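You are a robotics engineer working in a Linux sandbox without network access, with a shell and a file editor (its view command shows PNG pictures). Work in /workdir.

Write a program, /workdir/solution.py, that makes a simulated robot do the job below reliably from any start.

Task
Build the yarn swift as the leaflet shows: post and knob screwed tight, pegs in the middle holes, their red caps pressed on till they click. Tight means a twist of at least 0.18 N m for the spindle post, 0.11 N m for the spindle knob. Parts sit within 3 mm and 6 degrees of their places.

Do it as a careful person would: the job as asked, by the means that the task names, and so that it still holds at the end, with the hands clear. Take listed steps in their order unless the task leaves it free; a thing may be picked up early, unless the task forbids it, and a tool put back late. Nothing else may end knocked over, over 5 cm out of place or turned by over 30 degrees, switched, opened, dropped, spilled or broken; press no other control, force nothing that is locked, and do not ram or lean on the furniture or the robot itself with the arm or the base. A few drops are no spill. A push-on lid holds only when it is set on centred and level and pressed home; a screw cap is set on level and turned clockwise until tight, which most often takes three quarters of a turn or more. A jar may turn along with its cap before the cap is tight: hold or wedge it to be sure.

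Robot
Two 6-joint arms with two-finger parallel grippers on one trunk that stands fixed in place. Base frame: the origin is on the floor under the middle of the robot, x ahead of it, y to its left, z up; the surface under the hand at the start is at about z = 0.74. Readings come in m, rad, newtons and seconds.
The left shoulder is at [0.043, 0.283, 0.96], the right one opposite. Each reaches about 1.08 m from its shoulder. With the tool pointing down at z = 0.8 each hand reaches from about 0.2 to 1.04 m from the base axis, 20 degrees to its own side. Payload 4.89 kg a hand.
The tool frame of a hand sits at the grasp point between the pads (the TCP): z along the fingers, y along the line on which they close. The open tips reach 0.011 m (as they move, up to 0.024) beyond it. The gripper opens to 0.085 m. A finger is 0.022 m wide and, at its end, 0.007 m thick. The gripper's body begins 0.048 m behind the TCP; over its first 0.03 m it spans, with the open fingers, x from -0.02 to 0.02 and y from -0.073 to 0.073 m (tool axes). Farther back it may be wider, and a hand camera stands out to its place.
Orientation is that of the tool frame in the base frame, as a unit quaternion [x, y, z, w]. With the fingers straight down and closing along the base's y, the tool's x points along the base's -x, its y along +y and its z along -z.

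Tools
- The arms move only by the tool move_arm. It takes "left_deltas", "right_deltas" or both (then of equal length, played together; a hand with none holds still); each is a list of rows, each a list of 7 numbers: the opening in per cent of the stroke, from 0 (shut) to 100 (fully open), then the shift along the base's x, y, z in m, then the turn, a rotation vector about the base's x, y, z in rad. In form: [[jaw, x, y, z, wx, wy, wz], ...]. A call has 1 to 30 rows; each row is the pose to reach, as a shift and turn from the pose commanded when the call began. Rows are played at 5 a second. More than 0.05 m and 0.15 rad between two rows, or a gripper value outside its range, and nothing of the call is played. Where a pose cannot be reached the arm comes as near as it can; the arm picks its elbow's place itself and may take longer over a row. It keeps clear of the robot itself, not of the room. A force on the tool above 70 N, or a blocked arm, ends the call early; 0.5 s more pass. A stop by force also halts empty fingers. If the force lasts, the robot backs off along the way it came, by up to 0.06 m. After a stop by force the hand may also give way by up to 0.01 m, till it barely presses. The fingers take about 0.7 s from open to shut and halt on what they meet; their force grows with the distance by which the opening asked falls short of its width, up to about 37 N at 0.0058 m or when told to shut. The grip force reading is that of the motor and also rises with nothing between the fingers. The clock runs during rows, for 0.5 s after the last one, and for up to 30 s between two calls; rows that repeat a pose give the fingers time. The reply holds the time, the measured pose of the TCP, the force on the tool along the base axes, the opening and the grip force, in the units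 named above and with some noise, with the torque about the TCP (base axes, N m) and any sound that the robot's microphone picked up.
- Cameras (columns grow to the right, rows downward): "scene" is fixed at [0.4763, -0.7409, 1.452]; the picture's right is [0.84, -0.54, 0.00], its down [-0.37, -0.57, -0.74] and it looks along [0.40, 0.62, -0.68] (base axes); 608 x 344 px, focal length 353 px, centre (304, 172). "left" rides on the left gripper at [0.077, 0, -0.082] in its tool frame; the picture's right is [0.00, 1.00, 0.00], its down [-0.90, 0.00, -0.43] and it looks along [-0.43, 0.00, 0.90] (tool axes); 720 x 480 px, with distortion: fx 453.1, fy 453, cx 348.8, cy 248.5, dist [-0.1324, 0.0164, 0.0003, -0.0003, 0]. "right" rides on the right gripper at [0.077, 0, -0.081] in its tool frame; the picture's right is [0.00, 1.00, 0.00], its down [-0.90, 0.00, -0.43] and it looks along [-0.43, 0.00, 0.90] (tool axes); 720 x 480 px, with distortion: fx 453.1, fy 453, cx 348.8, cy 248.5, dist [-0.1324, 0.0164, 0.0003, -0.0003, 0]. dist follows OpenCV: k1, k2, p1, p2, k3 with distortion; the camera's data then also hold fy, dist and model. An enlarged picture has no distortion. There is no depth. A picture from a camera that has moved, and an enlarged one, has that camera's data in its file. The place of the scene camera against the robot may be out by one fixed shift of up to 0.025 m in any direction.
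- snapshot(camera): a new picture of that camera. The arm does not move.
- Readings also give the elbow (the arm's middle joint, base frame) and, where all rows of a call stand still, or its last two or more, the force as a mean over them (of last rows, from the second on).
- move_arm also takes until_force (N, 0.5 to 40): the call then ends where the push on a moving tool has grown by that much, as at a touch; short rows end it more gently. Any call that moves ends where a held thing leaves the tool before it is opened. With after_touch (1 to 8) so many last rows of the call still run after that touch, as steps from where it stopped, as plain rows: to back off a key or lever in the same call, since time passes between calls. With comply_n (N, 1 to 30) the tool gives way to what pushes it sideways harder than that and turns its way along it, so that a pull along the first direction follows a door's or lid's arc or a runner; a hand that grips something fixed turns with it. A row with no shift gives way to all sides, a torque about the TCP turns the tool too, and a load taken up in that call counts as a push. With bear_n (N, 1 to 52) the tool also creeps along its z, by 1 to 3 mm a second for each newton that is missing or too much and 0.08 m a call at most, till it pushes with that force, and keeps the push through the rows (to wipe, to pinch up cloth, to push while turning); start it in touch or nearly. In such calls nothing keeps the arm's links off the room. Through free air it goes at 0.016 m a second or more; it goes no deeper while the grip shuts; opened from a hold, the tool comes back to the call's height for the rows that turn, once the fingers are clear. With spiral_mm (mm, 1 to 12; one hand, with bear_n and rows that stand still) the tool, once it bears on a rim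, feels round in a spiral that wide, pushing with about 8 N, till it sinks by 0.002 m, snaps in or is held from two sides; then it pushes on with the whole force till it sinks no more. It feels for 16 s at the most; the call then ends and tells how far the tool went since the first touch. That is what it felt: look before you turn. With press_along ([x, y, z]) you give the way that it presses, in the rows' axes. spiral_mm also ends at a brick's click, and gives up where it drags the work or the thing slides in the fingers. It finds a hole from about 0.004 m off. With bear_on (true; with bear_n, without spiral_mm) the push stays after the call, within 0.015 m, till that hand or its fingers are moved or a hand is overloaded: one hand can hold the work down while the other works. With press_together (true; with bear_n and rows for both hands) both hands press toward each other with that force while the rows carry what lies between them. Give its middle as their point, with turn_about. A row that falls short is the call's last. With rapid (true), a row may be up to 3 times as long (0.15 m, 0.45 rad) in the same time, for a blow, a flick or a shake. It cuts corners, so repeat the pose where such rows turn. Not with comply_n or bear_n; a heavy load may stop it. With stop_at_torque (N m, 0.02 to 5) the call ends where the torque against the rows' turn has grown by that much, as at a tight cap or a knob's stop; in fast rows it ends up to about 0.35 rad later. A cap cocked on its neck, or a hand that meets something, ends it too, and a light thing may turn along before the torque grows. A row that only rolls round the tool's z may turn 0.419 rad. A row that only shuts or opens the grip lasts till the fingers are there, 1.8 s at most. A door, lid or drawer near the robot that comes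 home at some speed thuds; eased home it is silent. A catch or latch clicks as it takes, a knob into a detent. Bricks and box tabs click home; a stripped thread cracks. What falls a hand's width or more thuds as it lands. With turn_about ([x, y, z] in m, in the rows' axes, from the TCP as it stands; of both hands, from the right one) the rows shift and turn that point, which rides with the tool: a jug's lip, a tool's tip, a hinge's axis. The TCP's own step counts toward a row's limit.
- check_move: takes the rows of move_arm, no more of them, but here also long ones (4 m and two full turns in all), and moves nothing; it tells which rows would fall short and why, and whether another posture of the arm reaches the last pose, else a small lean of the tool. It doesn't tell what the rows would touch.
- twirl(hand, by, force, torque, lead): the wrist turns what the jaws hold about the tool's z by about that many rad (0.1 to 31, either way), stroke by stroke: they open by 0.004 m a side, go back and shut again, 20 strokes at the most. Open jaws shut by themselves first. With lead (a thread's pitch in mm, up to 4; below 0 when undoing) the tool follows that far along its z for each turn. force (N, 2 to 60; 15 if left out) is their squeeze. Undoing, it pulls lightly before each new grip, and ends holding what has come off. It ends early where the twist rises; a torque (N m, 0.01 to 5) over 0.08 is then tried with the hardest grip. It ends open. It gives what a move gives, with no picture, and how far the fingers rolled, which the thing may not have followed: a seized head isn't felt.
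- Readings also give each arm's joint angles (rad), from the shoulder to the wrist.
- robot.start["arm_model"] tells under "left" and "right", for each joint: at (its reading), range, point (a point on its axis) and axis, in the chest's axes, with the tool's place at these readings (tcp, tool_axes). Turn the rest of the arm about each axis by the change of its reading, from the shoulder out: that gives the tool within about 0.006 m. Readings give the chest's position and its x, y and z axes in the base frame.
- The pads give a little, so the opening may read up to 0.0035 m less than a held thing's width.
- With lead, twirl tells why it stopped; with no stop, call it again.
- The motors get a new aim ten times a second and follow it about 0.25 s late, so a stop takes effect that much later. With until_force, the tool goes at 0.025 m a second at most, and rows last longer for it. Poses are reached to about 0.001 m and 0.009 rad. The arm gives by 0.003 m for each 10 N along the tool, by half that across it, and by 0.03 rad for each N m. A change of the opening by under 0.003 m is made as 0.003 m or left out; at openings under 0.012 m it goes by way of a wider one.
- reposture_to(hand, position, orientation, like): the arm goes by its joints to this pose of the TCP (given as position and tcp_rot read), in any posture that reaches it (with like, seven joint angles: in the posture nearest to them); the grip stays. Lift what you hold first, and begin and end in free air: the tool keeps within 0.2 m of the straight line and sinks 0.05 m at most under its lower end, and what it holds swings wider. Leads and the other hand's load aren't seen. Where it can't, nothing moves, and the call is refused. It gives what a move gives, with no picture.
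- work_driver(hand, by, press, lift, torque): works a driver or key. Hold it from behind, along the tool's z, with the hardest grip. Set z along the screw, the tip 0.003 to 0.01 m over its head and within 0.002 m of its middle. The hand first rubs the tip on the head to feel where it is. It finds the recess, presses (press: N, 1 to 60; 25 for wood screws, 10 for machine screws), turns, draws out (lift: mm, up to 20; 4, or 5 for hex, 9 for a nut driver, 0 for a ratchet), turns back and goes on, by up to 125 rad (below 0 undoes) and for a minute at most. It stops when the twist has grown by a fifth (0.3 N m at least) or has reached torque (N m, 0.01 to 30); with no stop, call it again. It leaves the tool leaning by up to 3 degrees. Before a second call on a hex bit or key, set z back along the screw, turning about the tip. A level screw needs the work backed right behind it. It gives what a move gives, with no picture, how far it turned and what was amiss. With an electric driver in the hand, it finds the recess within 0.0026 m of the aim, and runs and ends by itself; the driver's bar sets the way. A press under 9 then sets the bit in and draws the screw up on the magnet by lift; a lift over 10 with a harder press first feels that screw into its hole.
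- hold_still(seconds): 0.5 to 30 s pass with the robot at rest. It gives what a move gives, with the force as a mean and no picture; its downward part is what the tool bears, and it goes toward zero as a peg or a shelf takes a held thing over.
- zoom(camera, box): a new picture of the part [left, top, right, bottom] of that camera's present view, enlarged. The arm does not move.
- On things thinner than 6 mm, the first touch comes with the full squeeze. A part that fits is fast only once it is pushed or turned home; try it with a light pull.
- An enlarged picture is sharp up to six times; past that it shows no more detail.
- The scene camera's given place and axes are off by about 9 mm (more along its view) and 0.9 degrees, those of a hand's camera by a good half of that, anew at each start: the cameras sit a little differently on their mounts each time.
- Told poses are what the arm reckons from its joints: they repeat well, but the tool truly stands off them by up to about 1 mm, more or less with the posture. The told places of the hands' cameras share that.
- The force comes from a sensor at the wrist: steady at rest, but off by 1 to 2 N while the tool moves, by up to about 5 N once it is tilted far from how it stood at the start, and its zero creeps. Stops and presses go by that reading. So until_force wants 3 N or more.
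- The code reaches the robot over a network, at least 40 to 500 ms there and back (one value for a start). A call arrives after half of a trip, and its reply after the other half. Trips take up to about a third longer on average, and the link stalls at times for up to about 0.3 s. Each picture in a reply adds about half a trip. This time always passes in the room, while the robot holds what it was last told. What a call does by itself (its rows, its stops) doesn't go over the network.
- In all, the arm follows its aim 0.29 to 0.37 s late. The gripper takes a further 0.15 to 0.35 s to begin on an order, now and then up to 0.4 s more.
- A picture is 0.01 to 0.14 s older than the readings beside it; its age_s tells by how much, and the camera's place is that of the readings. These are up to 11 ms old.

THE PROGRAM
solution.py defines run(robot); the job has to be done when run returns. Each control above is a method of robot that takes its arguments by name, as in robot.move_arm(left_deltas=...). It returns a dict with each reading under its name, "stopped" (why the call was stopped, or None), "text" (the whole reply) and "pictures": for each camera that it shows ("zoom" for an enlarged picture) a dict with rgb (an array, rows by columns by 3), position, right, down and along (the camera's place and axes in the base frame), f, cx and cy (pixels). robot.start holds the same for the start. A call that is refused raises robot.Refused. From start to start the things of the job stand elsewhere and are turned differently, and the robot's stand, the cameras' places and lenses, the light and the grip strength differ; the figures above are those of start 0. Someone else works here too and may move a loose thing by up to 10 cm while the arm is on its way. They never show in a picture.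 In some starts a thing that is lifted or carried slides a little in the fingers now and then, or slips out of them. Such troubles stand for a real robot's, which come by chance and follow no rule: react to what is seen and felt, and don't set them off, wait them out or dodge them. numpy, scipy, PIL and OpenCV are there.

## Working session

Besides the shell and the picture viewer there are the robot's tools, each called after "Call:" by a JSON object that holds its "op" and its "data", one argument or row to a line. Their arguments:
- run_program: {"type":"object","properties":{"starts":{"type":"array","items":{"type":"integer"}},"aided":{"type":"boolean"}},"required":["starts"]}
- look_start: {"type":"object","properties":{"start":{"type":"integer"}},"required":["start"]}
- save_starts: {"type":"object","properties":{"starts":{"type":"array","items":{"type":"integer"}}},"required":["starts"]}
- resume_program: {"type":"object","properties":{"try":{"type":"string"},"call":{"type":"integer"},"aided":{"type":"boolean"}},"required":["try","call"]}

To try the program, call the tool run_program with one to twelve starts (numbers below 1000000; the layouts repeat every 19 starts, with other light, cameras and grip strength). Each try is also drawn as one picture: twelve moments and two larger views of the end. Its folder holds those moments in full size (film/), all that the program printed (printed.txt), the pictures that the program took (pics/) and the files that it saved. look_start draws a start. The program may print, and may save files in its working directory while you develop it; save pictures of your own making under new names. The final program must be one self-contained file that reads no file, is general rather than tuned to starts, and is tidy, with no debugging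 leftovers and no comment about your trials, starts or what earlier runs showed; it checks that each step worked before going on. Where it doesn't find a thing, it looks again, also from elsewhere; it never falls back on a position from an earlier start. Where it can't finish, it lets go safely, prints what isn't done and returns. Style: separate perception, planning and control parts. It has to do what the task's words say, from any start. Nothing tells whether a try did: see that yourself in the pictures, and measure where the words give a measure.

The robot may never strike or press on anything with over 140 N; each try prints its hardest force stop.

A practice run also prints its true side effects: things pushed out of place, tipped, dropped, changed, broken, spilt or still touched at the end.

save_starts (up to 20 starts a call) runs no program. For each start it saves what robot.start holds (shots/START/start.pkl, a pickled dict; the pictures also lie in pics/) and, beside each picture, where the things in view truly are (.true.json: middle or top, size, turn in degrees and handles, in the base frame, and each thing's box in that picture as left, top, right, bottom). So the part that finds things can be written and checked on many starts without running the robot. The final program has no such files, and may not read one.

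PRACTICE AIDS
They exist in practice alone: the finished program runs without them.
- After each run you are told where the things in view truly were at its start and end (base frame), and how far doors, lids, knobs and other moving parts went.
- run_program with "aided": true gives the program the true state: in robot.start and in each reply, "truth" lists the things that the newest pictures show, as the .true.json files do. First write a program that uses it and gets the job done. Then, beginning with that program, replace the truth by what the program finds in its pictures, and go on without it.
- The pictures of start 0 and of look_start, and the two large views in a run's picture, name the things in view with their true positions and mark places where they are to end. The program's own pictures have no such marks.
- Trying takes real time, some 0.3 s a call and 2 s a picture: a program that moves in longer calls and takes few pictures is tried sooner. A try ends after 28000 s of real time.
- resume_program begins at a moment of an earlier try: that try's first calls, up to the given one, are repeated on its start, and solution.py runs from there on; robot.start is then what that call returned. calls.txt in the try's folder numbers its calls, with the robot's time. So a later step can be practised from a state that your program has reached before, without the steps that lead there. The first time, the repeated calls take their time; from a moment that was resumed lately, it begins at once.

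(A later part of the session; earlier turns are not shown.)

```bash
cd /workdir && sed -n 1,340p src/b_perception.py
```

```text
# ======================================================================================
# Perception
# ======================================================================================

OFF_TABLE, TABLE, RED, BRASS, DARK_WOOD, LIGHT_WOOD, WHITE, GREY, OTHER = range(9)


class View:
    """One picture with its camera; mount corrects the camera's told place and axes."""

    def __init__(self, picture, mount=np.zeros(6), fingers=()):
        self.rgb = picture["rgb"]
        self.fingers = list(fingers)
        self.focal = np.array([picture["f"], picture.get("fy", picture["f"])])
        self.centre = np.array([picture["cx"], picture["cy"]])
        self.size = np.array(self.rgb.shape[1::-1])
        self.lens = np.zeros(5) if picture.get("dist") is None else np.array(picture["dist"])
        left, _, right = np.linalg.svd(np.column_stack([picture[k] for k in ("right", "down", "along")]))
        self.told = pose(picture["position"], left @ right)
        self.mount_on(mount)
        self._tensors, self._materials = {}, None

    def mount_on(self, mount):
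        self.frame = self.told @ pose(mount[:3], Rotation.from_rotvec(mount[3:6]).as_matrix())
        self.eye = self.frame[:3, 3]

    def project(self, points):
        local = to_local(self.frame, points)
        depth = np.maximum(local[..., 2], 0.01)
        x, y = np.clip(local[..., 0] / depth, -1.4, 1.4), np.clip(local[..., 1] / depth, -1.4, 1.4)
        k1, k2, p1, p2, k3 = self.lens
        r2 = x * x + y * y
        gain = 1 + r2 * (k1 + r2 * (k2 + r2 * k3))
        bent = np.stack([x * gain + 2 * p1 * x * y + p2 * (r2 + 2 * x * x),
                         y * gain + 2 * p2 * x * y + p1 * (r2 + 2 * y * y)], -1)
        return bent * self.focal + self.centre

    def pixels_per_metre(self, points):
        return self.focal[0] / np.maximum(to_local(self.frame, points)[..., 2], 0.01)

    def sees(self, points, solids=(), margin=-0.4 * MM, finger_margin=2 * MM):
        pixels = self.project(points)
        seen = ((pixels > 4) & (pixels < self.size - 5)).all(-1) & (to_local(self.frame, points)[..., 2] > 0.03)
        for solid, grown in [(s, finger_margin) for s in self.fingers] + [(s, margin) for s in solids]:
            seen[seen] = ~solid.hides(self.eye, points[seen], grown)
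        return seen

    def colours(self, blur):
        """Redness, blueness and brightness, as logarithms: light and shade only shift them."""
        logs = np.log(cv2.GaussianBlur(self.rgb.astype(np.float32), (0, 0), blur) + 8)
        return np.dstack([logs[..., 0] - logs[..., 1], logs[..., 2] - logs[..., 1], logs[..., 1]])

    def edge_strength(self, pixels, normals, blur=1.0):
        """How fast the colour changes along the normals, scaled to the height of a step."""
        blur = max(1.0, round(float(blur) * 2) / 2)
        if blur not in self._tensors:
            colours = self.colours(blur) * np.float32([2.0, 1.3, 0.6])
            dx, dy = (cv2.Sobel(colours, cv2.CV_32F, i, 1 - i) * (blur + 1) / 4 for i in (1, 0))
            self._tensors[blur] = np.dstack([(dx * dx).sum(2), (dx * dy).sum(2), (dy * dy).sum(2)])
        pixels = pixels.astype(np.float32)
        tensor = cv2.remap(self._tensors[blur], pixels[..., 0], pixels[..., 1], cv2.INTER_LINEAR)
        nx, ny = normals[:, :1], normals[:, 1:]
        across = tensor[..., 0] * nx * nx + 2 * tensor[..., 1] * nx * ny + tensor[..., 2] * ny * ny
        along = tensor[..., 0] + tensor[..., 2] - across
        return np.sqrt(np.maximum(across - along, 0))

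    def materials(self):
        """Label each pixel by its colour against the table's; only the table top is labelled."""
        if self._materials is None:
            colours = self.colours(0.8)
            green = (colours[..., 0] + colours[..., 1] < -0.22) & (colours[..., 1] < -0.05) & (colours[..., 0] < 0)
            labels = np.full(green.shape, OFF_TABLE, np.uint8)
            if green.mean() > 0.03:
                labels[:] = OTHER
                red, blue, light = np.moveaxis(colours - np.median(colours[green], 0), -1, 0)
                labels[(red > 0.11) & (light > -0.15)] = LIGHT_WOOD
                labels[(red > 0.1) & (red < 0.28) & (blue > 0.05) & (light <= -0.15)] = GREY
                labels[(red > 0.05) & (red < 0.26) & (blue > 0.13) & (light > 0.05)] = WHITE
                labels[(red > 0.33) & (red + blue > 0.2) & (light < 0.08)] = DARK_WOOD
                labels[(red > 0.25) & (blue < -0.45)] = BRASS
                labels[red > 0.68] = RED
                labels[(np.abs(red) < 0.1) & (np.abs(blue) < 0.12)] = TABLE
                labels[~convex_cover(labels == TABLE, 3000)] = OFF_TABLE
            self._materials = labels
        return self._materials


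def convex_cover(mask, least_area):
    """The convex hull of all large patches of a mask."""
    opened = cv2.morphologyEx(mask.astype(np.uint8), cv2.MORPH_OPEN, np.ones((5, 5), np.uint8))
    contours, _ = cv2.findContours(opened, cv2.RETR_EXTERNAL, cv2.CHAIN_APPROX_SIMPLE)
    large = [contour for contour in contours if cv2.contourArea(contour) > least_area]
    cover = np.zeros(mask.shape, np.uint8)
    if large:
        cv2.fillConvexPoly(cover, cv2.convexHull(np.concatenate(large)), 1)
    return cover > 0


# --------------------------------------------------------------------------------------
# Fitting a shape's edges to pictures
# --------------------------------------------------------------------------------------

def circle_samples(x, z, radius, spacing):
    angles = np.linspace(0, 2 * np.pi, int(np.clip(2 * np.pi * radius / spacing, 20, 64)), endpoint=False)
    outward = np.column_stack([np.cos(angles), np.sin(angles), np.zeros_like(angles)])
    return outward * radius + (x, 0, z), np.cross(UP, outward), outward


def line_samples(start, end, spacing):
    length = np.linalg.norm(end - start)
    count = int(np.ceil(length / spacing))
    shares = (np.arange(count) + 0.5) / count
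    return start + shares[:, None] * (end - start), np.tile((end - start) / length, (count, 1))


def profile_samples(profile, eye, spacing):
    """The contour of a turned surface as it is seen from the eye."""
    closed = np.vstack([[0, profile[0, 1]], profile, [0, profile[-1, 1]]])
    steps = np.diff(closed, axis=0)
    normals = np.column_stack([steps[:, 1], -steps[:, 0]])
    samples = []
    for i, (radius, z) in enumerate(profile):
        points, tangents, outward = circle_samples(0, z, radius, spacing)
        facing = [((eye - points) * (outward * n[0] + UP * n[1])).sum(1) > 0 for n in normals[i:i + 2]]
        samples.append((points[facing[0] != facing[1]], tangents[facing[0] != facing[1]]))
    for (r0, z0), (r1, z1), (out, up) in zip(profile, profile[1:], normals[1:]):
        cosine = (out * r0 + up * (z0 - eye[2])) / (out * np.hypot(*eye[:2]) + 1e-12)
        if abs(cosine) < 1 and z1 - z0 > 1.5 * MM:
            for side in (-1, 1):
                outward = heading(np.arctan2(eye[1], eye[0]) + side * np.arccos(cosine))
                samples.append(line_samples(outward * r0 + UP * z0, outward * r1 + UP * z1, spacing))
    return samples


def visible_edges(view, members, frame, obstacles):
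    """Points on the visible edges of shapes that sit at fixed offsets from a frame.

    Gives the points in that frame, their pixels and the edges' normals in the picture.
    """
    own, points, tangents, owners = [], [], [], []
    for shape, offset in members:
        eye = to_local(frame @ offset, view.eye)
        spacing = max(1.2 * MM, 2.5 * np.linalg.norm(eye) / view.focal[0])
        samples = [(-1, line_samples(start, end, 3 * spacing)) for start, end in shape.lines]
        samples += [(-1, circle_samples(*rim, spacing)) for rim in shape.rims]
        for i, profile in enumerate(shape.profiles):
            samples += [(len(own) + i, sample) for sample in profile_samples(profile, eye, spacing)]
        for owner, sample in samples:
            points.append(to_world(offset, sample[0]))
            tangents.append(sample[1] @ offset[:3, :3].T)
            owners.append(np.full(len(sample[0]), owner))
        own += [solid.placed(frame @ offset) for solid in shape.solids]
    points, tangents, owners = np.concatenate(points), np.concatenate(tangents), np.concatenate(owners)
    seen = view.sees(to_world(frame, points), obstacles)
    for i, solid in enumerate(own):
        seen &= (owners == i) | ~solid.hides(view.eye, to_world(frame, points), -0.3 * MM)
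    points, tangents = points[seen], tangents[seen]
    pixels = view.project(to_world(frame, points))
    along = view.project(to_world(frame, points + tangents * MM)) - pixels
    normals = along[:, ::-1] * (1, -1) / (np.linalg.norm(along, axis=1, keepdims=True) + 1e-9)
    return points, pixels, normals


EDGE_FLOOR = 0.07


def match_edges(view, pixels, normals, reach):
    """The offset in pixels of the best edge along each normal, and whether there is one."""
    steps = np.linspace(-1, 1, int(np.clip(4 * reach.max(), 9, 61)))
    offsets = reach[:, None] * steps
    strength = view.edge_strength(pixels[:, None] + normals[:, None] * offsets[..., None], normals,
                                  np.median(reach) / 8)
    peaks = (strength[:, 1:-1] >= strength[:, :-2]) & (strength[:, 1:-1] >= strength[:, 2:])
    merit = peaks * np.minimum(strength[:, 1:-1], 0.6) * np.exp(-0.7 * steps[1:-1] ** 2)
    rows, best = np.arange(len(pixels)), merit.argmax(1) + 1
    before, at, after = (strength[rows, best + k] for k in (-1, 0, 1))
    fraction = 0.5 * (before - after) / np.minimum(before - 2 * at + after, -1e-9)
    found = (merit.max(1) > 0) & (at > EDGE_FLOOR)
    return reach * (steps[best] + np.clip(fraction, -1, 1) * (steps[1] - steps[0])), found


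@dataclass
class Fit:
    frame: np.ndarray
    support: float      # share of the visible edges that the pictures confirm
    count: int


def search_shift(views, members, frame, obstacles, directions, reach, grid=25):
    """Shift a frame within a plane to where the pictures show its edges best; also give the score."""
    steps = np.linspace(-reach, reach, grid)
    shifts = np.array(list(itertools.product(steps, steps))) @ directions
    total, count = np.zeros(len(shifts)), 1
    for view in views:
        points, _, normals = visible_edges(view, members, frame, obstacles)
        if len(points):
            thin = slice(None, None, len(points) // 250 + 1)
            world = to_world(frame, points[thin])
            blur = np.median(view.pixels_per_metre(world)) * (steps[1] - steps[0]) * 0.6
            strength = view.edge_strength(view.project(world[:, None] + shifts), normals[thin], blur)
            total, count = total + np.minimum(strength, 0.35).sum(0), count + len(world)
    return shifted(frame, shifts[total.argmax()]), total.max() / count


def fit_shape(views, members, frame, spread, obstacles=(), axes=np.eye(3), search=0.0, reach=3 * MM):
    """Fit the pose of shapes to the edges in pictures.

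    spread tells how unsure the pose is: three shifts and three turns, along the given axes.
    """
    spread, prior = np.array(spread, float), frame
    free = spread > 0
    if search:
        plane = axes.T[np.argsort(-spread[:3], kind="stable")[:2]]
        frame, _ = search_shift(views, members, frame, obstacles, plane, search)
    basis = np.kron(np.eye(2), axes)[:, free]
    support, count = 0.0, 0
    for reach in (reach, reach * 0.7, reach * 0.5, 1.0 * MM, 0.7 * MM, 0.7 * MM):
        rows, errors, sizes, count = [], [], [], 0
        for view in views:
            points, pixels, normals = visible_edges(view, members, frame, obstacles)
            if len(points) < 3:
                continue
            world = to_world(frame, points)
            scale = view.pixels_per_metre(world)
            offsets, found = match_edges(view, pixels, normals, np.maximum(reach * scale, 2.0))
            slope = np.column_stack([((view.project(world + step) - pixels) * normals).sum(1) / 1e-4
                                     for step in np.eye(3) * 1e-4])
            rows.append(np.hstack([slope, np.cross(world - frame[:3, 3], slope)])[found] @ basis)
            errors.append(offsets[found])
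            sizes.append(np.maximum(0.25 * reach * scale, 0.5)[found])
            count += len(points)
        if sum(map(len, errors)) < 8:
            return Fit(frame, 0.0, count)
        rows, errors, sizes = np.concatenate(rows), np.concatenate(errors), np.concatenate(sizes)
        moved = change_between(prior, frame) @ basis
        stiffness = np.diag(spread[free] ** -2.0)
        step = np.zeros(free.sum())
        for _ in range(5):
            weights = min(1, 20 / len(errors)) / (sizes ** 2 + (errors - rows @ step) ** 2)
            weighted = rows.T * weights
            step = np.linalg.solve(weighted @ rows + stiffness, weighted @ errors - stiffness @ moved)
        frame = changed(frame, basis @ step)
        support = float((np.abs(errors - rows @ step) < 2.2 * sizes).sum() / count)
    return Fit(frame, support, count)


def fit_likeliest(views, members, guesses, directions, reach, spread, obstacles=(), axes=np.eye(3)):
    """Shift each guess to where it fits the pictures best, refine the likeliest and give the best fit."""
    scored = [search_shift(views, members, guess, obstacles, directions, reach) for guess in guesses]
    likeliest = sorted(scored, key=lambda pair: -pair[1])[:4]
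    return max((fit_shape(views, members, frame, spread, obstacles, axes, reach=reach / 3) for frame, _ in likeliest),
               key=lambda fit: fit.support)


def alone(kind):
    return [(SHAPES[kind], np.eye(4))]


ON_TABLE = (5 * MM, 5 * MM, 0, 0, 0, 0.1)
PROPPED = (5 * MM, 5 * MM, 5 * MM, 0.05, 0.05, 0.1)
LEVEL = np.eye(3)[:2]


# --------------------------------------------------------------------------------------
# Searching the table
# --------------------------------------------------------------------------------------

class TopView:
    """The materials on a level plane over the table, pooled from several views."""
    CELL = 2.5 * MM

    def __init__(self, views, obstacles=(), z=TABLE_Z + 0.016, xs=(0.45, 1.35), ys=(-0.85, 0.9)):
        grid = np.meshgrid(np.arange(*xs, self.CELL), np.arange(*ys, self.CELL), [z], indexing="ij")
        self.points = np.stack(grid, -1)[:, :, 0]
        votes = np.zeros(self.points.shape[:2] + (OTHER + 1,), np.float32)
        for view in views:
            seen = view.sees(self.points, obstacles, 3 * MM, 6 * MM)
            pixels = np.rint(view.project(self.points[seen])).astype(int)
            rays = self.points[seen] - view.eye
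            steepness = (rays[:, 2] / np.linalg.norm(rays, axis=1)) ** 4
            votes[(*np.nonzero(seen), view.materials()[pixels[:, 1], pixels[:, 0]])] += steepness
        self.seen = votes.sum(2) > 0
        self.shares = votes / np.maximum(votes.sum(2, keepdims=True), 1e-6)

    def erase(self, solids, margin):
        """Take known things out of the further search."""
        for solid in solids:
            level = self.points.copy()
            level[..., 2] = np.minimum(level[..., 2], solid.frame[2, 3])
            self.shares[solid.distance(level) < margin] = 0

    def best_place(self, materials, length, width, ring=8 * MM):
        """Where a patch of this size fills best and its surround least: score, x, y and yaw.

        Without a width the patch is a disc as wide as length.
        """
        filled = self.shares[..., list(materials)].sum(2)
        count = int(np.hypot(length, width or 0) / 2 / self.CELL + ring / self.CELL) + 2
        x, y = np.mgrid[-count:count + 1, -count:count + 1] * self.CELL
        best = (-1.0, 0.0, 0.0, 0.0)
        for yaw in np.arange(0, np.pi, width / length / 2) if width else [0.0]:
            along, across = x * np.cos(yaw) + y * np.sin(yaw), y * np.cos(yaw) - x * np.sin(yaw)
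            out = np.maximum(abs(along) - length / 2, abs(across) - width / 2) if width else np.hypot(x, y) - length / 2
            inside, around = out < 0, (out > 3 * MM) & (out < 3 * MM + ring)
            kernel = inside / inside.sum() - around / around.sum()
            score = cv2.filter2D(filled, -1, kernel.astype(np.float32), borderType=cv2.BORDER_CONSTANT)
            cell = np.unravel_index(score.argmax(), score.shape)
            best = max(best, (float(score[cell]), *self.points[cell][:2], yaw))
        return best


def find_table_edge(views):
    """The x of the table's front edge."""
    top = TopView(views, z=TABLE_Z, ys=(-0.4, 0.4))
    return float(top.points[np.argmax(top.shares[..., TABLE].mean(1) > 0.4), 0, 0])


def find_leaflet(views):
    """The leaflet as a slab that leans back from its lower edge, or None."""
    top = TopView(views, z=TABLE_Z, xs=(0.8, 1.3), ys=(-0.65, 0.65))
    covered = (top.seen & (top.shares[..., TABLE] < 0.5)).astype(np.uint8)
    broad = cv2.morphologyEx(covered, cv2.MORPH_OPEN, cv2.getStructuringElement(cv2.MORPH_ELLIPSE, (31, 31)))
    paper = convex_cover(covered & cv2.dilate(broad, np.ones((9, 9), np.uint8)), 2000)
    if not paper.any():
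        return None
    contour = cv2.findContours(paper.astype(np.uint8), cv2.RETR_EXTERNAL, cv2.CHAIN_APPROX_NONE)[0][0]
    corners = cv2.approxPolyDP(contour, 4, True)[:, 0]
    corners = top.points[corners[:, 1], corners[:, 0]]
    sides = [(a, b) for a, b in zip(corners, np.roll(corners, 1, 0)) if abs(a[1] - b[1]) > max(abs(a[0] - b[0]), 0.15)]
    if not sides:
        return None
    a, b = min(sides, key=lambda side: side[0][0] + side[1][0])
    half = np.linalg.norm(b - a) / 2 + 0.015
    yaw = wrap(np.arctan2(b[1] - a[1], b[0] - a[0]) - np.pi / 2, np.pi)
    return box((0, -half, -0.15), (0.2, half, 0.32)).placed(pose((a + b) / 2, turn(UP, yaw) @ turn((0, 1, 0), 0.4)))


def find_washers(views):
```

```bash
cd /workdir && sed -n 341,680p src/b_perception.py
```

```text
    """Rough poses of the two washers on their holder."""
    top = TopView(views)
    frames = []
    for _ in range(2):
        score, x, y, _ = top.best_place([BRASS], 0.028, None)
        if score > 0.2:
            frames.append(upright(x, y, TABLE_Z + HOLDER_SEAT))
            top.erase([cylinder(0.03, 0, 0.01).placed(frames[-1])], 0)
    return frames


def notch_evidence(views, kind, frame, obstacles):
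    """How strongly edges run across the top of a bar where an open notch would have them."""
    _, width, height, notch = BARS[kind]
    marks = Shape([], [(np.array([x, -width / 3, height]), np.array([x, width / 3, height]))
                       for x in (-notch / 2, notch / 2)])
    strengths = [0.0]
    for view in views:
        points, pixels, normals = visible_edges(view, [(marks, np.eye(4))], frame, obstacles)
        if len(points) >= 4:
            across = pixels[:, None] + normals[:, None] * np.arange(-2, 2.1, 0.5)[:, None]
            strengths.append(view.edge_strength(across, normals).max(1).mean())
    return max(strengths)


def resting_poses(kind, x, y, yaw):
    """The ways in which a part can rest on the table at a place, the usual one first; yaw is where a long one points."""
    if kind in BARS:
        rolls = (0, np.pi / 2, -np.pi / 2, np.pi) + (2.62, -2.62) * (kind == "lower base")
        return [resting(kind, x, y, yaw, roll=roll) for roll in rolls]
    if kind == "peg":
        return [resting(kind, x, y, yaw + turned + off, np.pi / 2) for off in (0, -0.08, 0.08) for turned in (0, np.pi)]
    poses = [upright(x, y)]
    if kind in ("knob", "cap"):
        poses.append(resting(kind, x, y, pitch=np.pi))
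    if kind != "washer":
        poses += [resting(kind, x, y, angle, np.pi / 2) for angle in np.arange(36) * np.pi / 18]
    return poses


def propped_poses(kind, x, y, yaw):
    """The ways in which a part can lean or lie on other things at a place."""
    pitches = np.array([0.05, 0.1, 0.16, 0.23, 0.32, 0.45])
    if kind in BARS:
        leaning = [resting(kind, x, y, yaw + turned, pitch, roll)
                   for turned in (0, np.pi) for pitch in pitches[:5] for roll in (0, np.pi)]
        leaning += [resting(kind, x, y, yaw, roll=roll) for roll in (0.3, 0.6, -0.3, -0.6)]
    elif kind == "peg":
        leaning = [resting(kind, x, y, yaw + turned, np.pi / 2 + side * pitch)
                   for turned in (0, np.pi) for pitch in pitches[2:] for side in (-1, 1)]
    else:
        leaning = []
    flat = resting_poses(kind, x, y, yaw)[:2 if kind == "peg" else 1]
    return leaning + [shifted(frame, UP * height) for frame in flat for height in (HOLDER_SIZE[2], BASE_HEIGHT)]


def fit_resting(views, kind, x, y, yaw, obstacles):
    """Fit a part near a place to pictures from several sides, trying less usual poses while it fits poorly."""
    poses = resting_poses(kind, x, y, yaw)
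    fit = fit_likeliest(views, alone(kind), poses[:1], LEVEL, 0.012, ON_TABLE, obstacles)
    for guesses, spread, enough, gain in ((poses[1:], ON_TABLE, 0.75, 0.12 if kind == "cap" else 0.02),
                                          (propped_poses(kind, x, y, yaw), PROPPED, 0.6, 0.15)):
        if guesses and fit.support < enough:
            other = fit_likeliest(views, alone(kind), guesses, LEVEL, 0.012, spread, obstacles)
            note("  other pose", kind, fit.support, other.support, other.frame[:3, 3], other.frame[2, :3])
            fit = other if other.support > fit.support + gain else fit
    note(" found?", kind, fit.frame[:3, 3], fit.frame[2, :3], fit.support, fit.count)
    return fit


def find_bars(top, views, kinds, material, obstacles):
    """Find those of a pair of bars that are named in kinds: a dict of their poses."""
    if not kinds:
        return {}
    frames = []
    for _ in kinds:
        score, x, y, yaw = top.best_place(material, *BARS[kinds[0]][:2])
        if score > 0.3:
            frames.append(fit_shape(views, alone(kinds[0]), upright(x, y, yaw=yaw), ON_TABLE, obstacles, reach=8 * MM).frame)
            top.erase(Part(kinds[0], frames[-1]).solids(), 7 * MM)
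    frames.sort(key=lambda frame: -notch_evidence(views, kinds[0], frame, obstacles))
    if len(frames) < len(kinds):
        return {}
    return {kind: fit_resting(views, kind, *frame[:2, 3], yaw_of(frame), obstacles).frame
            for kind, frame in zip(kinds, frames)}


def find_rack(views, obstacles):
    """The pose of the peg rack, or None."""
    top = TopView(views, obstacles)
    score, x, y, yaw = top.best_place([GREY], *RACK_SIZE[:2])
    if score < 0.15:
        return None
    members = alone("rack") + [(SHAPES["peg"], seat) for seat in rack_seats(np.eye(4))]
    return fit_shape(views, members, upright(x, y, yaw=yaw), (0.02, 0.01, 0, 0, 0, 0.1), obstacles, search=0.025, reach=5 * MM).frame


PALE = [LIGHT_WOOD, WHITE, GREY, OTHER]
SMALL_PARTS = {"cap": ([RED], 0.024, None), "washer": ([BRASS], 0.028, None), "knob": ([DARK_WOOD], 0.031, None),
               "spacer": ([WHITE], 0.036, None), "peg": (PALE, 0.085, 0.016), "post": (PALE, 0.036, None)}


def find_small(top, views, kind, obstacles):
    """The pose of one more small part of this kind on the table, or None."""
    materials, length, width = SMALL_PARTS[kind]
    for _ in range(3):
        score, x, y, yaw = top.best_place(materials, length, width)
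        if score < 0.2:
            break
        note(" small", kind, score)
        fit = fit_resting(views, kind, x, y, yaw, obstacles)
        if fit.support > (0.5 if kind == "peg" else 0.4):
            top.erase(Part(kind, fit.frame).solids(), 7 * MM)
            return fit.frame
        top.erase([cylinder(0.015, 0, 0.01).placed(upright(x, y))], 6 * MM)
    return None


# --------------------------------------------------------------------------------------
# Keeping the scene up to date
# --------------------------------------------------------------------------------------

def find_fixtures(scene, views, washers):
    """Enter the table, the leaflet, the washers on their holder and the pegs in their rack."""
    scene.table_edge, scene.leaflet = find_table_edge(views), find_leaflet(views)
    for part, frame in zip(scene.all_of("washer"), washers):
        part.settle(frame)
    scene.one("holder").settle(upright(*(washers[0] + washers[1])[:2, 3] / 2), "fixed")
    rack = scene.one("rack")
    rack.settle(find_rack(views, scene.solids()), "fixed")
    for part, frame in zip(scene.all_of("peg"), [] if rack.frame is None else rack_seats(rack.frame)):
        part.settle(frame)


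def shows(scene, views, kind, frame, without):
    """Fit a part near a pose; give the pose found, or None where the pictures speak against it."""
    fit = fit_shape(views, alone(kind), frame, ON_TABLE, scene.solids(without))
    note("  check", kind, (fit.frame - frame)[:3, 3] * 1000, fit.support, fit.count)
    if fit.count < 20:
        return frame
    return fit.frame if fit.support > 0.4 else None


def find_lost(scene, views):
    """Look for lost parts where they were last, then all over the table."""
    for part in scene.in_state("lost"):
        if part.origin is not None and not scene.occupied(part.origin):
            fit = fit_shape(views, alone(part.kind), part.origin, ON_TABLE, scene.solids())
            part.settle(fit.frame if fit.support > 0.6 else None)
    if not scene.in_state("lost"):
        return
    known = scene.solids()
    top = TopView(views, known)
    top.erase([scene.leaflet] if scene.leaflet else [], 0.035)
    top.erase(scene.one("holder").solids(), 5 * MM)
    for kinds, materials in ((list(BARS)[:2], [DARK_WOOD]), (list(BARS)[2:], [LIGHT_WOOD, WHITE])):
        lost = [kind for kind in kinds if scene.one(kind).state == "lost"]
        for kind, frame in find_bars(top, views, lost, materials, known).items():
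            scene.one(kind).settle(frame)
    for kind in SMALL_PARTS:
        for part in scene.all_of(kind):
            if part.state == "lost":
                part.settle(find_small(top, views, kind, known))


def members_of(seats):
    return [(SHAPES[seat.kind], seat.place) for seat in seats]


def fit_cross(views, seats, frame, spread, obstacles):
    """Fit the swift's foot or its arms near a pose; where that fits poorly, try all other turns too."""
    fit = fit_shape(views, members_of(seats), frame, spread, obstacles, reach=4 * MM)
    if fit.support > 0.7 or fit.count < 100:
        return fit
    period = np.pi if len(seats) == 1 else np.pi / 2
    guesses = [frame @ upright(0, 0, 0, yaw) for yaw in np.arange(-period / 2, period / 2, 0.04)]
    scores = [search_shift(views, members_of(seats[:2]), guess, obstacles, LEVEL, 4 * MM, 5)[1] for guess in guesses]
    turned = fit_shape(views, members_of(seats), guesses[np.argmax(scores)], spread, obstacles, reach=6 * MM)
    return turned if turned.support > fit.support + 0.03 else fit


def refit_swift(scene, views, load=()):
    """Follow turns and small shifts of the swift's foot and arms; tell whether the pictures agree with it."""
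    agrees = True
    for turns in (False, True):
        seats = scene.built(turns)
        if not seats:
            scene.move_swift(scene.base, scene.base)
            continue
        frame = scene.rotor if turns else scene.base
        others = scene.solids([seat.part for seat in seats]) + list(load)
        fit = fit_cross(views, seats, frame, (MM, MM, 0, 0, 0, 0.1) if turns else ON_TABLE, others)
        note("swift", turns, (fit.frame - frame)[:3, 3] * 1000, wrap(yaw_of(fit.frame) - yaw_of(frame)), fit.support, fit.count)
        if fit.support < 0.4 or fit.count < 100:
            agrees &= fit.count < 100
        elif turns:
            scene.move_swift(scene.base, fit.frame)
        else:
            scene.move_swift(fit.frame, shifted(scene.rotor, (fit.frame - frame)[:3, 3]))
    return agrees


def find_swift(scene, views):
    """Find the swift again after it was shoved."""
    seats = scene.built(False)
    if len(seats) == 1:
        scene.vacate(seats[0])
        return
    others = scene.solids(scene.in_state("built"))
    _, x, y, yaw = TopView(views, others).best_place([DARK_WOOD], BASE_LENGTH, BASE_WIDTH)
    guesses = [scene.base, upright(x, y, yaw=yaw_of(scene.base) + wrap(yaw - yaw_of(scene.base), np.pi / 2))]
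    base = fit_likeliest(views, members_of(seats[:2]), guesses, LEVEL, 0.015, ON_TABLE, others).frame
    scene.move_swift(base, base @ inverse(scene.base) @ scene.rotor)
    refit_swift(scene, views)


def update_scene(scene, views):
    """Bring the scene up to date from wide pictures of the whole table."""
    if scene.built(False) and not refit_swift(scene, views):
        find_swift(scene, views)
    on_axis = [seat for seat in scene.seats if seat.part is not None and seat.kind not in ("peg", "cap")]
    on_arms = [seat for seat in scene.seats if seat.part is not None and seat.kind in ("peg", "cap")]
    for seat in on_arms or on_axis[-1:]:
        if shows(scene, views, seat.kind, seat.part.frame, [seat.part]) is None:
            scene.vacate(seat)
    for part in scene.in_state("loose"):
        frame = shows(scene, views, part.kind, part.frame, [part])
        if frame is None or flat_distance(frame, part.frame) > 2 * MM:
            part.settle(frame)
    find_lost(scene, views)


def locate_part(scene, views, part):
    """The pose of a part from close by, or None where it is not there; one on the table may prove to be toppled."""
    others = scene.solids([part])
    fit = fit_shape(views, alone(part.kind), part.frame, ON_TABLE, others, search=6 * MM, reach=2 * MM)
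    note("inspect", part.kind, (fit.frame - part.frame)[:3, 3] * 1000, fit.support, fit.count)
    on_table = min(solid.bottom() for solid in part.solids()) < TABLE_Z + 2 * MM
    if part.state == "loose" and on_table and fit.support < (0.9 if part.kind == "cap" else 0.6):
        axis = part.frame[:3, 0 if part.kind in BARS else 2]
        x, y, _ = to_world(part.frame, body_middle(part.kind))
        guesses = resting_poses(part.kind, x, y, np.arctan2(axis[1], axis[0]))
        other = fit_likeliest(views, alone(part.kind), guesses, LEVEL, 8 * MM, ON_TABLE, others)
        note("  or", other.frame[2, :3], other.support, other.count)
        fit = other if other.support > max(fit.support + 0.08, 0.6) else fit
    return fit.frame if fit.support > 0.45 else None


def locate_load(views, part, tool, pads, obstacles=()):
    """The pose of a held part, which may have slid down or swung between the pads; None where it is not seen.

    One picture tells little of a small part's distance, so that is left alone while the part sits firm.
    """
    axes, long = tool[:3, :3], part.kind in BARS or part.kind in ("peg", "post")
    spread = (2 * MM, MM, 0, 0, 0.005 * long, 0.01)
    firm = fit_shape(views, alone(part.kind), part.frame, spread, obstacles, axes, reach=2 * MM)
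    note("in hand", part.kind, change_between(part.frame, firm.frame) @ np.kron(np.eye(2), axes) * 1000, firm.support, firm.count)
    aside = abs(to_local(tool, firm.frame[:3, 3])[0] - to_local(tool, part.frame[:3, 3])[0])
    if firm.support > (0.9 if long else 0.7) and aside < 1.3 * MM:
        return firm.frame
    swings = np.arange(-0.6, 0.61, 0.05) if part.kind in BARS else np.arange(-0.2, 0.21, 0.1) * (part.kind != "cap")
    guesses = [pose(pads, turn(axes[:, 1], swing)) @ shifted(part.frame, -pads - 5 * MM * UP) for swing in swings]
    directions = np.array([UP, axes[:, 0] * (0.3 if long else 0.05)])
    spread = ((2 if long else 0.4) * MM, MM, 5 * MM, 0, 0.1 * (part.kind != "cap"), 0.01)
    slid = fit_likeliest(views, alone(part.kind), guesses, directions, 0.01, spread, obstacles, axes)
    note("   slid?", change_between(part.frame, slid.frame) @ np.kron(np.eye(2), axes) * 1000, slid.support, slid.count)
    risen = to_world(slid.frame, to_local(part.frame, pads))[2] - pads[2] > 1.5 * MM
    best = slid if slid.support > firm.support + (0.25 if risen else 0.08 if long else -0.03) else firm
    note("   SLID" if best is slid else "   firm")
    return best.frame if best.support > 0.5 else None


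def mouth_of(scene, seat):
    """The point at which a part first meets the swift."""
    return scene.place_of(seat)[:3, 3] + UP * (0 if seat.kind == "peg" else seat.entry - 5 * MM)


def locate_seat(scene, view, seat, load):
    """The pose that a part has to take, from a close picture of what it goes onto; None where that has gone."""
    place, spread = scene.place_of(seat), (2 * MM, 2 * MM, 0, 0, 0, 0)
    if seat.kind in ("upper base", "post"):
        target = scene.one("lower base")
    elif seat.kind == "peg":
        arms = [scene.one("lower arm"), scene.one("upper arm")]
        target = min(arms, key=lambda arm: abs(to_local(arm.frame, place[:3, 3])[1]))
        spread = (2 * MM, 2 * MM, MM, 0, 0, 0.01)
    elif seat.kind == "cap":
        target = min(scene.all_of("peg"), key=lambda peg: flat_distance(peg.frame, place))
        spread = (3 * MM, 3 * MM, MM, 0.02, 0.02, 0)
    else:
        target = scene.one("post")
    members = [(STUD if seat.kind == "post" else SHAPES[target.kind], inverse(place) @ target.frame)]
    fit = fit_shape([view], members, place, spread, scene.solids([target]) + load, search=3 * MM, reach=1.5 * MM)
    note("seat", seat.kind, (fit.frame - place)[:3, 3] * 1000, fit.support, fit.count)
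    if fit.count < 15 and seat.kind not in ("peg", "cap"):
        return place
    return pose(fit.frame[:3, 3], place[:3, :3]) if fit.support > 0.4 else None


# --------------------------------------------------------------------------------------
# Calibrating a hand's camera
# --------------------------------------------------------------------------------------

def calibrate(views, washers, mount):
    """Find how a camera truly sits on its hand, from several views of the two washers.

    Gives the mount, the washers' poses and the share of their edges that agree with both.
    """
    values = np.concatenate([mount, *[frame[:3, 3] for frame in washers]])
    expected = np.concatenate([np.zeros(6), values[6:]])
    spread = np.array([6 * MM] * 3 + [0.01] * 3 + [0.02, 0.02, 0.001] * 2)
    support = 0.0
    for search, tolerance in ((28 * MM, 0.5 * MM), (8 * MM, 0.3 * MM), (3 * MM, 0.2 * MM), (MM, 0.1 * MM)):
        matches, count = [], 1
        pair = [(SHAPES["washer"], pose(position)) for position in values[6:].reshape(2, 3)]
        for view, i in itertools.product(views, (0, 1)):
            view.mount_on(values)
            frame = search_shift([view], pair, np.eye(4), (), LEVEL, search)[0] @ pair[i][1]
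            fit = fit_shape([view], alone("washer"), frame, (0.02, 0.02, 0.01, 0, 0, 0), search=search / 5)
            points, pixels, normals = visible_edges(view, alone("washer"), fit.frame, ())
            count += len(points)
            if fit.support > 0.4 and len(points) > 30:
                scale = view.pixels_per_metre(to_world(fit.frame, points))
                offsets, found = match_edges(view, pixels, normals, np.maximum(0.7 * MM * scale, 2.0))
                edges = pixels + normals * offsets[:, None]
                matches.append((view, i, points[found], edges[found], normals[found], scale[found]))

        def errors(values):
            rows = []
            for view, i, points, edges, normals, scale in matches:
                view.mount_on(values)
                pixels = view.project(points + values[6 + 3 * i:9 + 3 * i])
                rows.append(((edges - pixels) * normals).sum(1) / scale / tolerance)
            return np.concatenate(rows + [(values - expected) / spread])

        values = least_squares(errors, values, loss="soft_l1", x_scale=spread).x
        support = float((np.abs(errors(values)[:-12]) * tolerance < 0.5 * MM).sum() / count)
    return values[:6], [pose(values[6:9]), pose(values[9:12])], support
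```

```bash
cd /workdir && sed -n 1,370p src/c_planning.py
```

```text
# ======================================================================================
# Planning
# ======================================================================================

TOOL_DOWN = np.diag([-1.0, 1.0, -1.0])


def tool_rotation(yaw, tilt=0.0):
    """Fingers down with the camera on the side opposite to yaw, then tilted to point toward yaw."""
    return turn(UP, yaw) @ turn((0, 1, 0), -tilt) @ TOOL_DOWN


class Arm:
    """Kinematics of one arm in its elbow-up posture.

    A posture is: heading, shoulder, elbow, the wrist's pitch and side lean, and the tool's roll.
    """
    UPPER, FOREARM, OFFSET, WRIST, TOOL = 0.425, 0.392, 0.1333, 0.0997, 0.242
    LOW = np.array([-2.0, -0.9, 0.30, -0.9, -1.15, -2.98])
    HIGH = np.array([2.0, 1.6, 2.65, 1.4, 1.15, 2.98])

    def __init__(self, side):
        self.side = side
        self.sign = 1 if side == "left" else -1
        self.shoulder = np.array([0.06, 0.42 * self.sign, 0.96])

    def bearing(self, point):
        """The heading of the arm's plane when its wrist is over a point."""
        x, y = point[:2] - self.shoulder[:2]
        return np.arctan2(y, x) + self.sign * np.arcsin(self.OFFSET / max(np.hypot(x, y), self.OFFSET))

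    def posture(self, tool, slack=0.0):
        """The posture that puts the tool at a pose, or None; slack widens the joints' limits."""
        wrist = tool[:3, 3] - self.TOOL * tool[:3, 2]
        bearing = self.bearing(wrist)
        outward, across = heading(bearing), heading(bearing + np.pi / 2)
        pitch = np.arctan2(tool[:3, 2] @ outward, -tool[2, 2])
        link = outward * np.cos(pitch) + UP * np.sin(pitch)
        reach = wrist - self.WRIST * link - self.shoulder
        far, high = reach @ outward, reach[2]
        cosine = (far ** 2 + high ** 2 - self.UPPER ** 2 - self.FOREARM ** 2) / (2 * self.UPPER * self.FOREARM)
        if abs(cosine) > 1 + 0.1 * slack:
            return None
        cosine = np.clip(cosine, -1, 1)
        elbow = np.arccos(cosine)
        shoulder = np.arctan2(far, high) - np.arctan2(self.FOREARM * np.sin(elbow), self.UPPER + self.FOREARM * cosine)
        lean = np.arcsin(np.clip(tool[:3, 2] @ across, -1, 1))
        roll = np.arctan2(link @ tool[:3, 1], -link @ tool[:3, 0])
        posture = np.array([bearing, shoulder, elbow, pitch, lean, roll])
        return posture if ((posture > self.LOW - slack) & (posture < self.HIGH + slack)).all() else None

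    def skeleton(self, posture):
        """The tool's pose, and the links as (one end, other end, radius)."""
        bearing, shoulder, elbow, pitch, lean, roll = posture
        outward, inward = heading(bearing), -self.sign * heading(bearing + np.pi / 2)
        knee = self.shoulder + self.UPPER * (outward * np.sin(shoulder) + UP * np.cos(shoulder))
        joint = knee + self.FOREARM * (outward * np.sin(shoulder + elbow) + UP * np.cos(shoulder + elbow))
        link = outward * np.cos(pitch) + UP * np.sin(pitch)
        wrist = joint + self.OFFSET * inward + self.WRIST * link
        rotation = tool_rotation(bearing, pitch) @ turn((1, 0, 0), -lean) @ turn(UP, roll)
        links = [(self.shoulder + 0.137 * inward, knee + 0.137 * inward, 0.075), (knee, joint, 0.060),
                 (joint - 0.02 * inward, joint + self.OFFSET * inward, 0.055),
                 (wrist - (self.WRIST + 0.02) * link, wrist, 0.052),
                 (wrist - 0.025 * rotation[:, 2], wrist + 0.07 * rotation[:, 2], 0.048)]
        return pose(wrist + self.TOOL * rotation[:, 2], rotation), links

    def tool(self, posture):
        return self.skeleton(posture)[0]

    def spheres(self, posture, carried):
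        """Spheres for the links and for what the tool carries, in the base frame."""
        tool, links = self.skeleton(posture)
        rows = [np.column_stack([to_world(tool, carried[:, :3]), carried[:, 3]])]
        for start, end, radius in links:
            centres = np.linspace(start, end, int(np.linalg.norm(end - start) / 0.04) + 2)
            rows.append(np.column_stack([centres, np.full(len(centres), radius)]))
        return np.vstack(rows)

    def sweep(self, start, end, step, angle):
        """Postures on the way from one to another, in steps that the tool keeps within."""
        a, middle, b = (self.tool(p) for p in (start, (start + end) / 2, end))
        length = np.linalg.norm(middle[:3, 3] - a[:3, 3]) + np.linalg.norm(b[:3, 3] - middle[:3, 3])
        change = end - start
        swing = max(np.linalg.norm([*change[3:5], change[5] - change[0]]), abs(change[5]), abs(change[0]))
        count = int(max(length / step, swing / angle)) + 1
        return np.linspace(start, end, count + 1)[1:]


@functools.lru_cache(maxsize=None)
def hand_spheres(opening):
    return np.vstack([solid.spheres() for solid in finger_solids(opening) + HAND_BODY])


@functools.lru_cache(maxsize=None)
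def part_spheres(kind):
    return np.vstack([solid.spheres() for solid in SHAPES[kind].solids])


def placed_spheres(kind, frame):
    spheres = part_spheres(kind)
    return np.column_stack([to_world(frame, spheres[:, :3]), spheres[:, 3]])


def solids_near(solids, low, high, margin):
    """Those solids that may come within a margin of the box between two corners."""
    for solid in solids:
        extent = abs(solid.frame[:3, :3]) @ solid.half + margin
        if ((solid.frame[:3, 3] + extent > low) & (solid.frame[:3, 3] - extent < high)).all():
            yield solid


def clearance(spheres, solids, enough=0.03):
    """The least gap between spheres and solids, counted up to 'enough'."""
    low, high = (spheres[:, :3] - spheres[:, 3:]).min(0), (spheres[:, :3] + spheres[:, 3:]).max(0)
    return min([enough] + [(solid.distance(spheres[:, :3]) - spheres[:, 3]).min()
                           for solid in solids_near(solids, low, high, enough)])


def share_in_sight(tool, points, solids, margin=0.0):
    """The share of some points that solids do not hide from the camera on a tool."""
    eye, seen = to_world(tool, CAMERA_PLACE), np.ones(len(points), bool)
    for solid in solids_near(solids, np.minimum(points.min(0), eye), np.maximum(points.max(0), eye), margin):
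        seen &= ~solid.hides(eye, points, margin)
    return seen.mean()


class Room:
    """What an arm has to keep clear of."""

    def __init__(self, solids, table_edge, failed=()):
        self.solids, self.table_edge, self.failed = list(solids), table_edge, failed

    def penalty(self, tool):
        """What it costs to try a pose that is much like one that has led to trouble."""
        return sum(flat_distance(tool, other) < 0.02 and np.linalg.norm(change_between(tool, other)[3:]) < 0.3
                   for other in self.failed)

    def gap(self, arm, posture, carried):
        """The least gap to things; the table counts with a bonus, as its height is known well."""
        spheres = arm.spheres(posture, carried)
        over = spheres[spheres[:, 0] + spheres[:, 3] > self.table_edge]
        above = (over[:, 2] - over[:, 3]).min(initial=np.inf) - TABLE_Z
        return clearance(spheres, self.solids) if above > 0.5 * MM else -1.0

    def gap_along(self, arm, tools, carried):
        """The least gap over some tool poses; below zero where one is out of reach."""
        postures = [arm.posture(tool) for tool in tools]
        if any(posture is None for posture in postures) or np.ptp(postures, axis=0).max() > 1.5:
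            return -1.0
        least = np.inf
        for posture in postures:
            least = min(least, self.gap(arm, posture, carried))
            if least < 0:
                break
        return least

    def open_above(self, arm, tool, carried):
        """Tell whether the tool can rise from a pose till it is above everything."""
        stops = raised(arm, arm.posture(tool), TABLE_Z + 0.23)
        return stops is not None and all(self.gap(arm, posture, carried) > 6 * MM
                                         for a, b in zip(stops, stops[1:]) for posture in arm.sweep(a, b, 0.035, 0.2))

    def route(self, arm, start, end, carried):
        """Postures to pass through from start to end, as low as things allow, or None.

        The gap asked for is less near an end that itself lies close to something.
        """
        solids = self.solids + [box((self.table_edge, -1.0, 0.6), (1.6, 1.0, TABLE_Z))]
        ends = [(arm.tool(posture)[:3, 3], clearance(arm.spheres(posture, carried), solids))
                for posture in (start, end)]

        def free(posture, margin):
            point = arm.tool(posture)[:3, 3]
            need = min(gap - MM + 0.2 * max(np.linalg.norm(point - place) - 0.08, 0) for place, gap in ends)
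            return clearance(arm.spheres(posture, carried), solids) > min(need, margin)

        hub = np.append(arm.posture(pose((0.62, 0.25 * arm.sign, 1.08), TOOL_DOWN))[:5], (start[5] + end[5]) / 2)
        heights = (0, 0.84, 0.89, 0.94, 1.0, 1.06, 1.13)
        for margin, via, height in itertools.product((12 * MM, 3 * MM), ([], [hub]), heights):
            rise, fall = raised(arm, start, height), raised(arm, end, height)
            if rise is None or fall is None:
                continue
            stops = rise + via + fall[::-1]
            if all(free(posture, margin) for a, b in zip(stops, stops[1:]) for posture in arm.sweep(a, b, 0.015, 0.07)):
                return stops
        return None


def raised(arm, posture, height):
    """Postures that lift the tool to a height, drawing it in where the reach asks for that."""
    stops, tool = [posture], arm.tool(posture)
    while tool[2, 3] < height - MM:
        tool = shifted(tool, UP * min(0.06, height - tool[2, 3]))
        for _ in range(12):
            if arm.posture(tool, 0.03) is not None:
                break
            tool = shifted(tool, -0.01 * heading(posture[0]))
        else:
            return None
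        stops.append(arm.posture(tool, 0.03))
    return stops


def arm_as_solids(arm, posture, opening):
    tool, links = arm.skeleton(posture)
    solids = [solid.placed(tool) for solid in finger_solids(opening) + HAND_BODY]
    for start, end, radius in links:
        length = np.linalg.norm(end - start)
        rotation = Rotation.align_vectors([end - start], [UP])[0].as_matrix()
        solids.append(cylinder(radius, -radius, length + radius).placed(pose(start, rotation)))
    return solids


# --------------------------------------------------------------------------------------
# Grasps
# --------------------------------------------------------------------------------------

@dataclass
class Grasp:
    tool: np.ndarray        # the tool's pose in the frame of the held part
    width: float
    opening: float          # of the jaws while they come down
    cost: float
    tip: np.ndarray = field(default_factory=pose)       # how the part tips as leaning fingers shut on it

    def at(self, frame):
        """The tool's pose to take a part that rests at a frame."""
        return frame @ self.tip @ self.tool


# Width between the pads, height of the grip's middle, and lowest height of the finger tips.
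GRIPS = {"lower base": (BASE_WIDTH, 0.012, 0.003), "upper base": (BASE_WIDTH, 0.012, 0.003),
         "lower arm": (ARM_WIDTH, 0.010, 0.002), "upper arm": (ARM_WIDTH, 0.010, 0.002),
         "post": (0.028, 0.033, 0.024), "washer": (0.028, 0.0015, -0.005), "spacer": (0.036, 0.006, 0.0015),
         "knob": (0.030, 0.016, 0.008), "peg": (0.015, 0.048, 0.036), "cap": (0.024, 0.010, 0.001)}
TILTS = (0.0, 0.15, -0.15, 0.3, -0.3)
WIDE_TILTS = TILTS + (0.45, -0.45, 0.6, -0.6, 0.72)
STEEP_TILTS = (0.6, 0.7, 0.8, 0.9, 1.0)
LEANS = (0.0, 0.1, -0.1, 0.2, -0.2)
BAR_OFFSETS = (0.038, -0.038, 0.055, -0.055)
RELEASE_PLAY = 9 * MM


def pinch(point, yaw, tilt, width, lowest):
    """The tool pose whose pads close on a point while their corners stay above a height."""
    rotation = tool_rotation(yaw, tilt)
    toward_corner = np.clip(0.012 * tilt, -6 * MM, 6 * MM)
    spare = point[2] - lowest - (FINGER_HALF_WIDTH - abs(toward_corner)) * abs(np.sin(tilt))
    depth = min(spare / np.cos(tilt), 0.014)
    return pose(point - rotation @ (toward_corner, 0, finger_reach(width) - depth), rotation)


def poke(point, rotation):
    """The tool pose whose shut finger tips rest on a point, near their lowest edge."""
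    toward_corner = np.clip(-0.03 * rotation[2, 0], -6 * MM, 6 * MM)
    return pose(point - rotation @ (toward_corner, 0, finger_reach(0.0)), rotation)


def fits_hand(kind, grasp):
    solids = [solid.placed(inverse(grasp.tool)) for solid in SHAPES[kind].solids]
    return clearance(hand_spheres(round(grasp.width + RELEASE_PLAY, 3)), solids) > 3 * MM


def twins(kind, frame):
    """Poses in which a part looks the same as in the given one."""
    count = 2 if kind in BARS else 24
    return [frame @ upright(0, 0, 0, yaw) for yaw in np.arange(count) * 2 * np.pi / count]


@functools.lru_cache(maxsize=None)
def upright_grasps(kind, tilts, offsets=(0.0,), leans=(0.0,), floor=-1.0):
    """Ways to take a part that stands as it should, with the finger tips above a floor.

    An offset puts a bar's middle toward the camera; a lean tips the bar over one of its long edges.
    """
    width, height, lowest = GRIPS[kind]
    grasps = []
    for tilt, offset, lean, play in itertools.product(tilts, offsets, leans, (0.016, RELEASE_PLAY)):
        cost = 2 * abs(tilt) + 12 * abs(offset) + 8 * abs(lean) + 0.4 * (offset < 0) + 0.3 * (play < 0.012)
        tool = pinch(np.array([offset, 0, height + 0.013 * abs(lean)]), 0, tilt, width,
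                     max(lowest, floor) + 0.013 * abs(lean))
        edge = pose((0, -np.sign(lean) * width / 2, 0))
        tip = edge @ pose(rotation=turn((1, 0, 0), lean)) @ inverse(edge)
        if fits_hand(kind, Grasp(tool, width, width + play, cost)):
            grasps += [Grasp(twin @ tool, width, width + play, cost, twin @ tip @ inverse(twin))
                       for twin in twins(kind, np.eye(4))]
    return grasps


def toppled_grasps(part):
    """Ways to take a turned part that does not stand, such that the wrist can turn it further up."""
    width, height, _ = GRIPS[part.kind]
    point = to_world(part.frame, (0, 0, {"post": 0.024}.get(part.kind, height)))
    toward_foot = np.arctan2(-part.frame[1, 2], -part.frame[0, 2])
    yaws = np.arange(12) * np.pi / 6 if part.frame[2, 2] < -0.98 else [toward_foot]
    grasps = []
    for yaw, tilt, flip, play in itertools.product(yaws, STEEP_TILTS, (1, -1), (0.02, RELEASE_PLAY)):
        tool = pinch(point, yaw + (0 if flip > 0 else np.pi), flip * tilt, width, TABLE_Z + 2 * MM)
        grasps.append(Grasp(inverse(part.frame) @ tool, width, width + play, 0.5 * (play < 0.012)))
    return [grasp for grasp in grasps if fits_hand(part.kind, grasp)]


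def stands(part):
    return part.frame[2, 2] > 0.95


def table_floor(part):
    """The table's height under an upright part, with a little to spare."""
    return round(max(TABLE_Z - part.frame[2, 3] + 0.8 * MM, -5 * MM), 4)


def grasps_to_seat(part):
    """Grasps that are exact enough to put a part into the swift with."""
    if not stands(part):
        return toppled_grasps(part) if part.kind == "peg" else []
    if part.kind == "lower base":
        return grasps_to_table(part)
    if part.kind in BARS:
        return upright_grasps(part.kind, TILTS, BAR_OFFSETS)
    return upright_grasps(part.kind, TILTS[:1] if part.kind in TWISTS else TILTS, floor=table_floor(part))


def grasps_to_table(part):
    """Grasps that are good for carrying a part; a bar gives too little hold in the middle of an open notch."""
    if not stands(part):
        return toppled_grasps(part)
    if part.kind in BARS:
        shoulder = BARS[part.kind][3] / 2
        middle = (shoulder, -shoulder) if part.kind.startswith("lower") else (0.0,)
        return upright_grasps(part.kind, WIDE_TILTS, middle + BAR_OFFSETS, LEANS)
    return upright_grasps(part.kind, WIDE_TILTS, floor=table_floor(part))


def grasps_to_drag(part):
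    end = BARS[part.kind][0] / 2 - 0.015
    return upright_grasps(part.kind, (0.0, 0.3, -0.3, 0.6, -0.6), tuple(end * np.array([0.5, 0.75, 1, -0.5, -0.75, -1])),
                          LEANS + (0.3, -0.3))


# --------------------------------------------------------------------------------------
# Picking and placing
# --------------------------------------------------------------------------------------

HOVER = 0.055
LEAST_GAP = 2.5 * MM


def posture_cost(arm, tool):
    """How awkward a pose is for an arm; infinite where it is out of reach."""
    posture = arm.posture(tool)
    if posture is None:
        return np.inf
    _, _, elbow, _, lean, roll = np.abs(posture)
    return 0.15 * roll + 0.3 * lean + 1.5 * max(0, 0.75 - elbow) + max(0, roll - 2.6)


def hover_over(arm, tool, height):
    """The pose from which the tool comes down, drawn in a little where the reach asks for that."""
    hover = shifted(tool, UP * height)
    for _ in range(3):
        if arm.posture(hover) is None:
            hover = shifted(hover, -4 * MM * heading(arm.bearing(tool[:3, 3])))
    return hover


def viewpoint(arm, point, distance, aside=0.0, tilt=0.0, twist=np.eye(3)):
    """A pose from which the hand's camera sees a point, as upright as the arm's reach allows; or None."""
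    for slant in np.arange(0, 0.8, 0.1):
```

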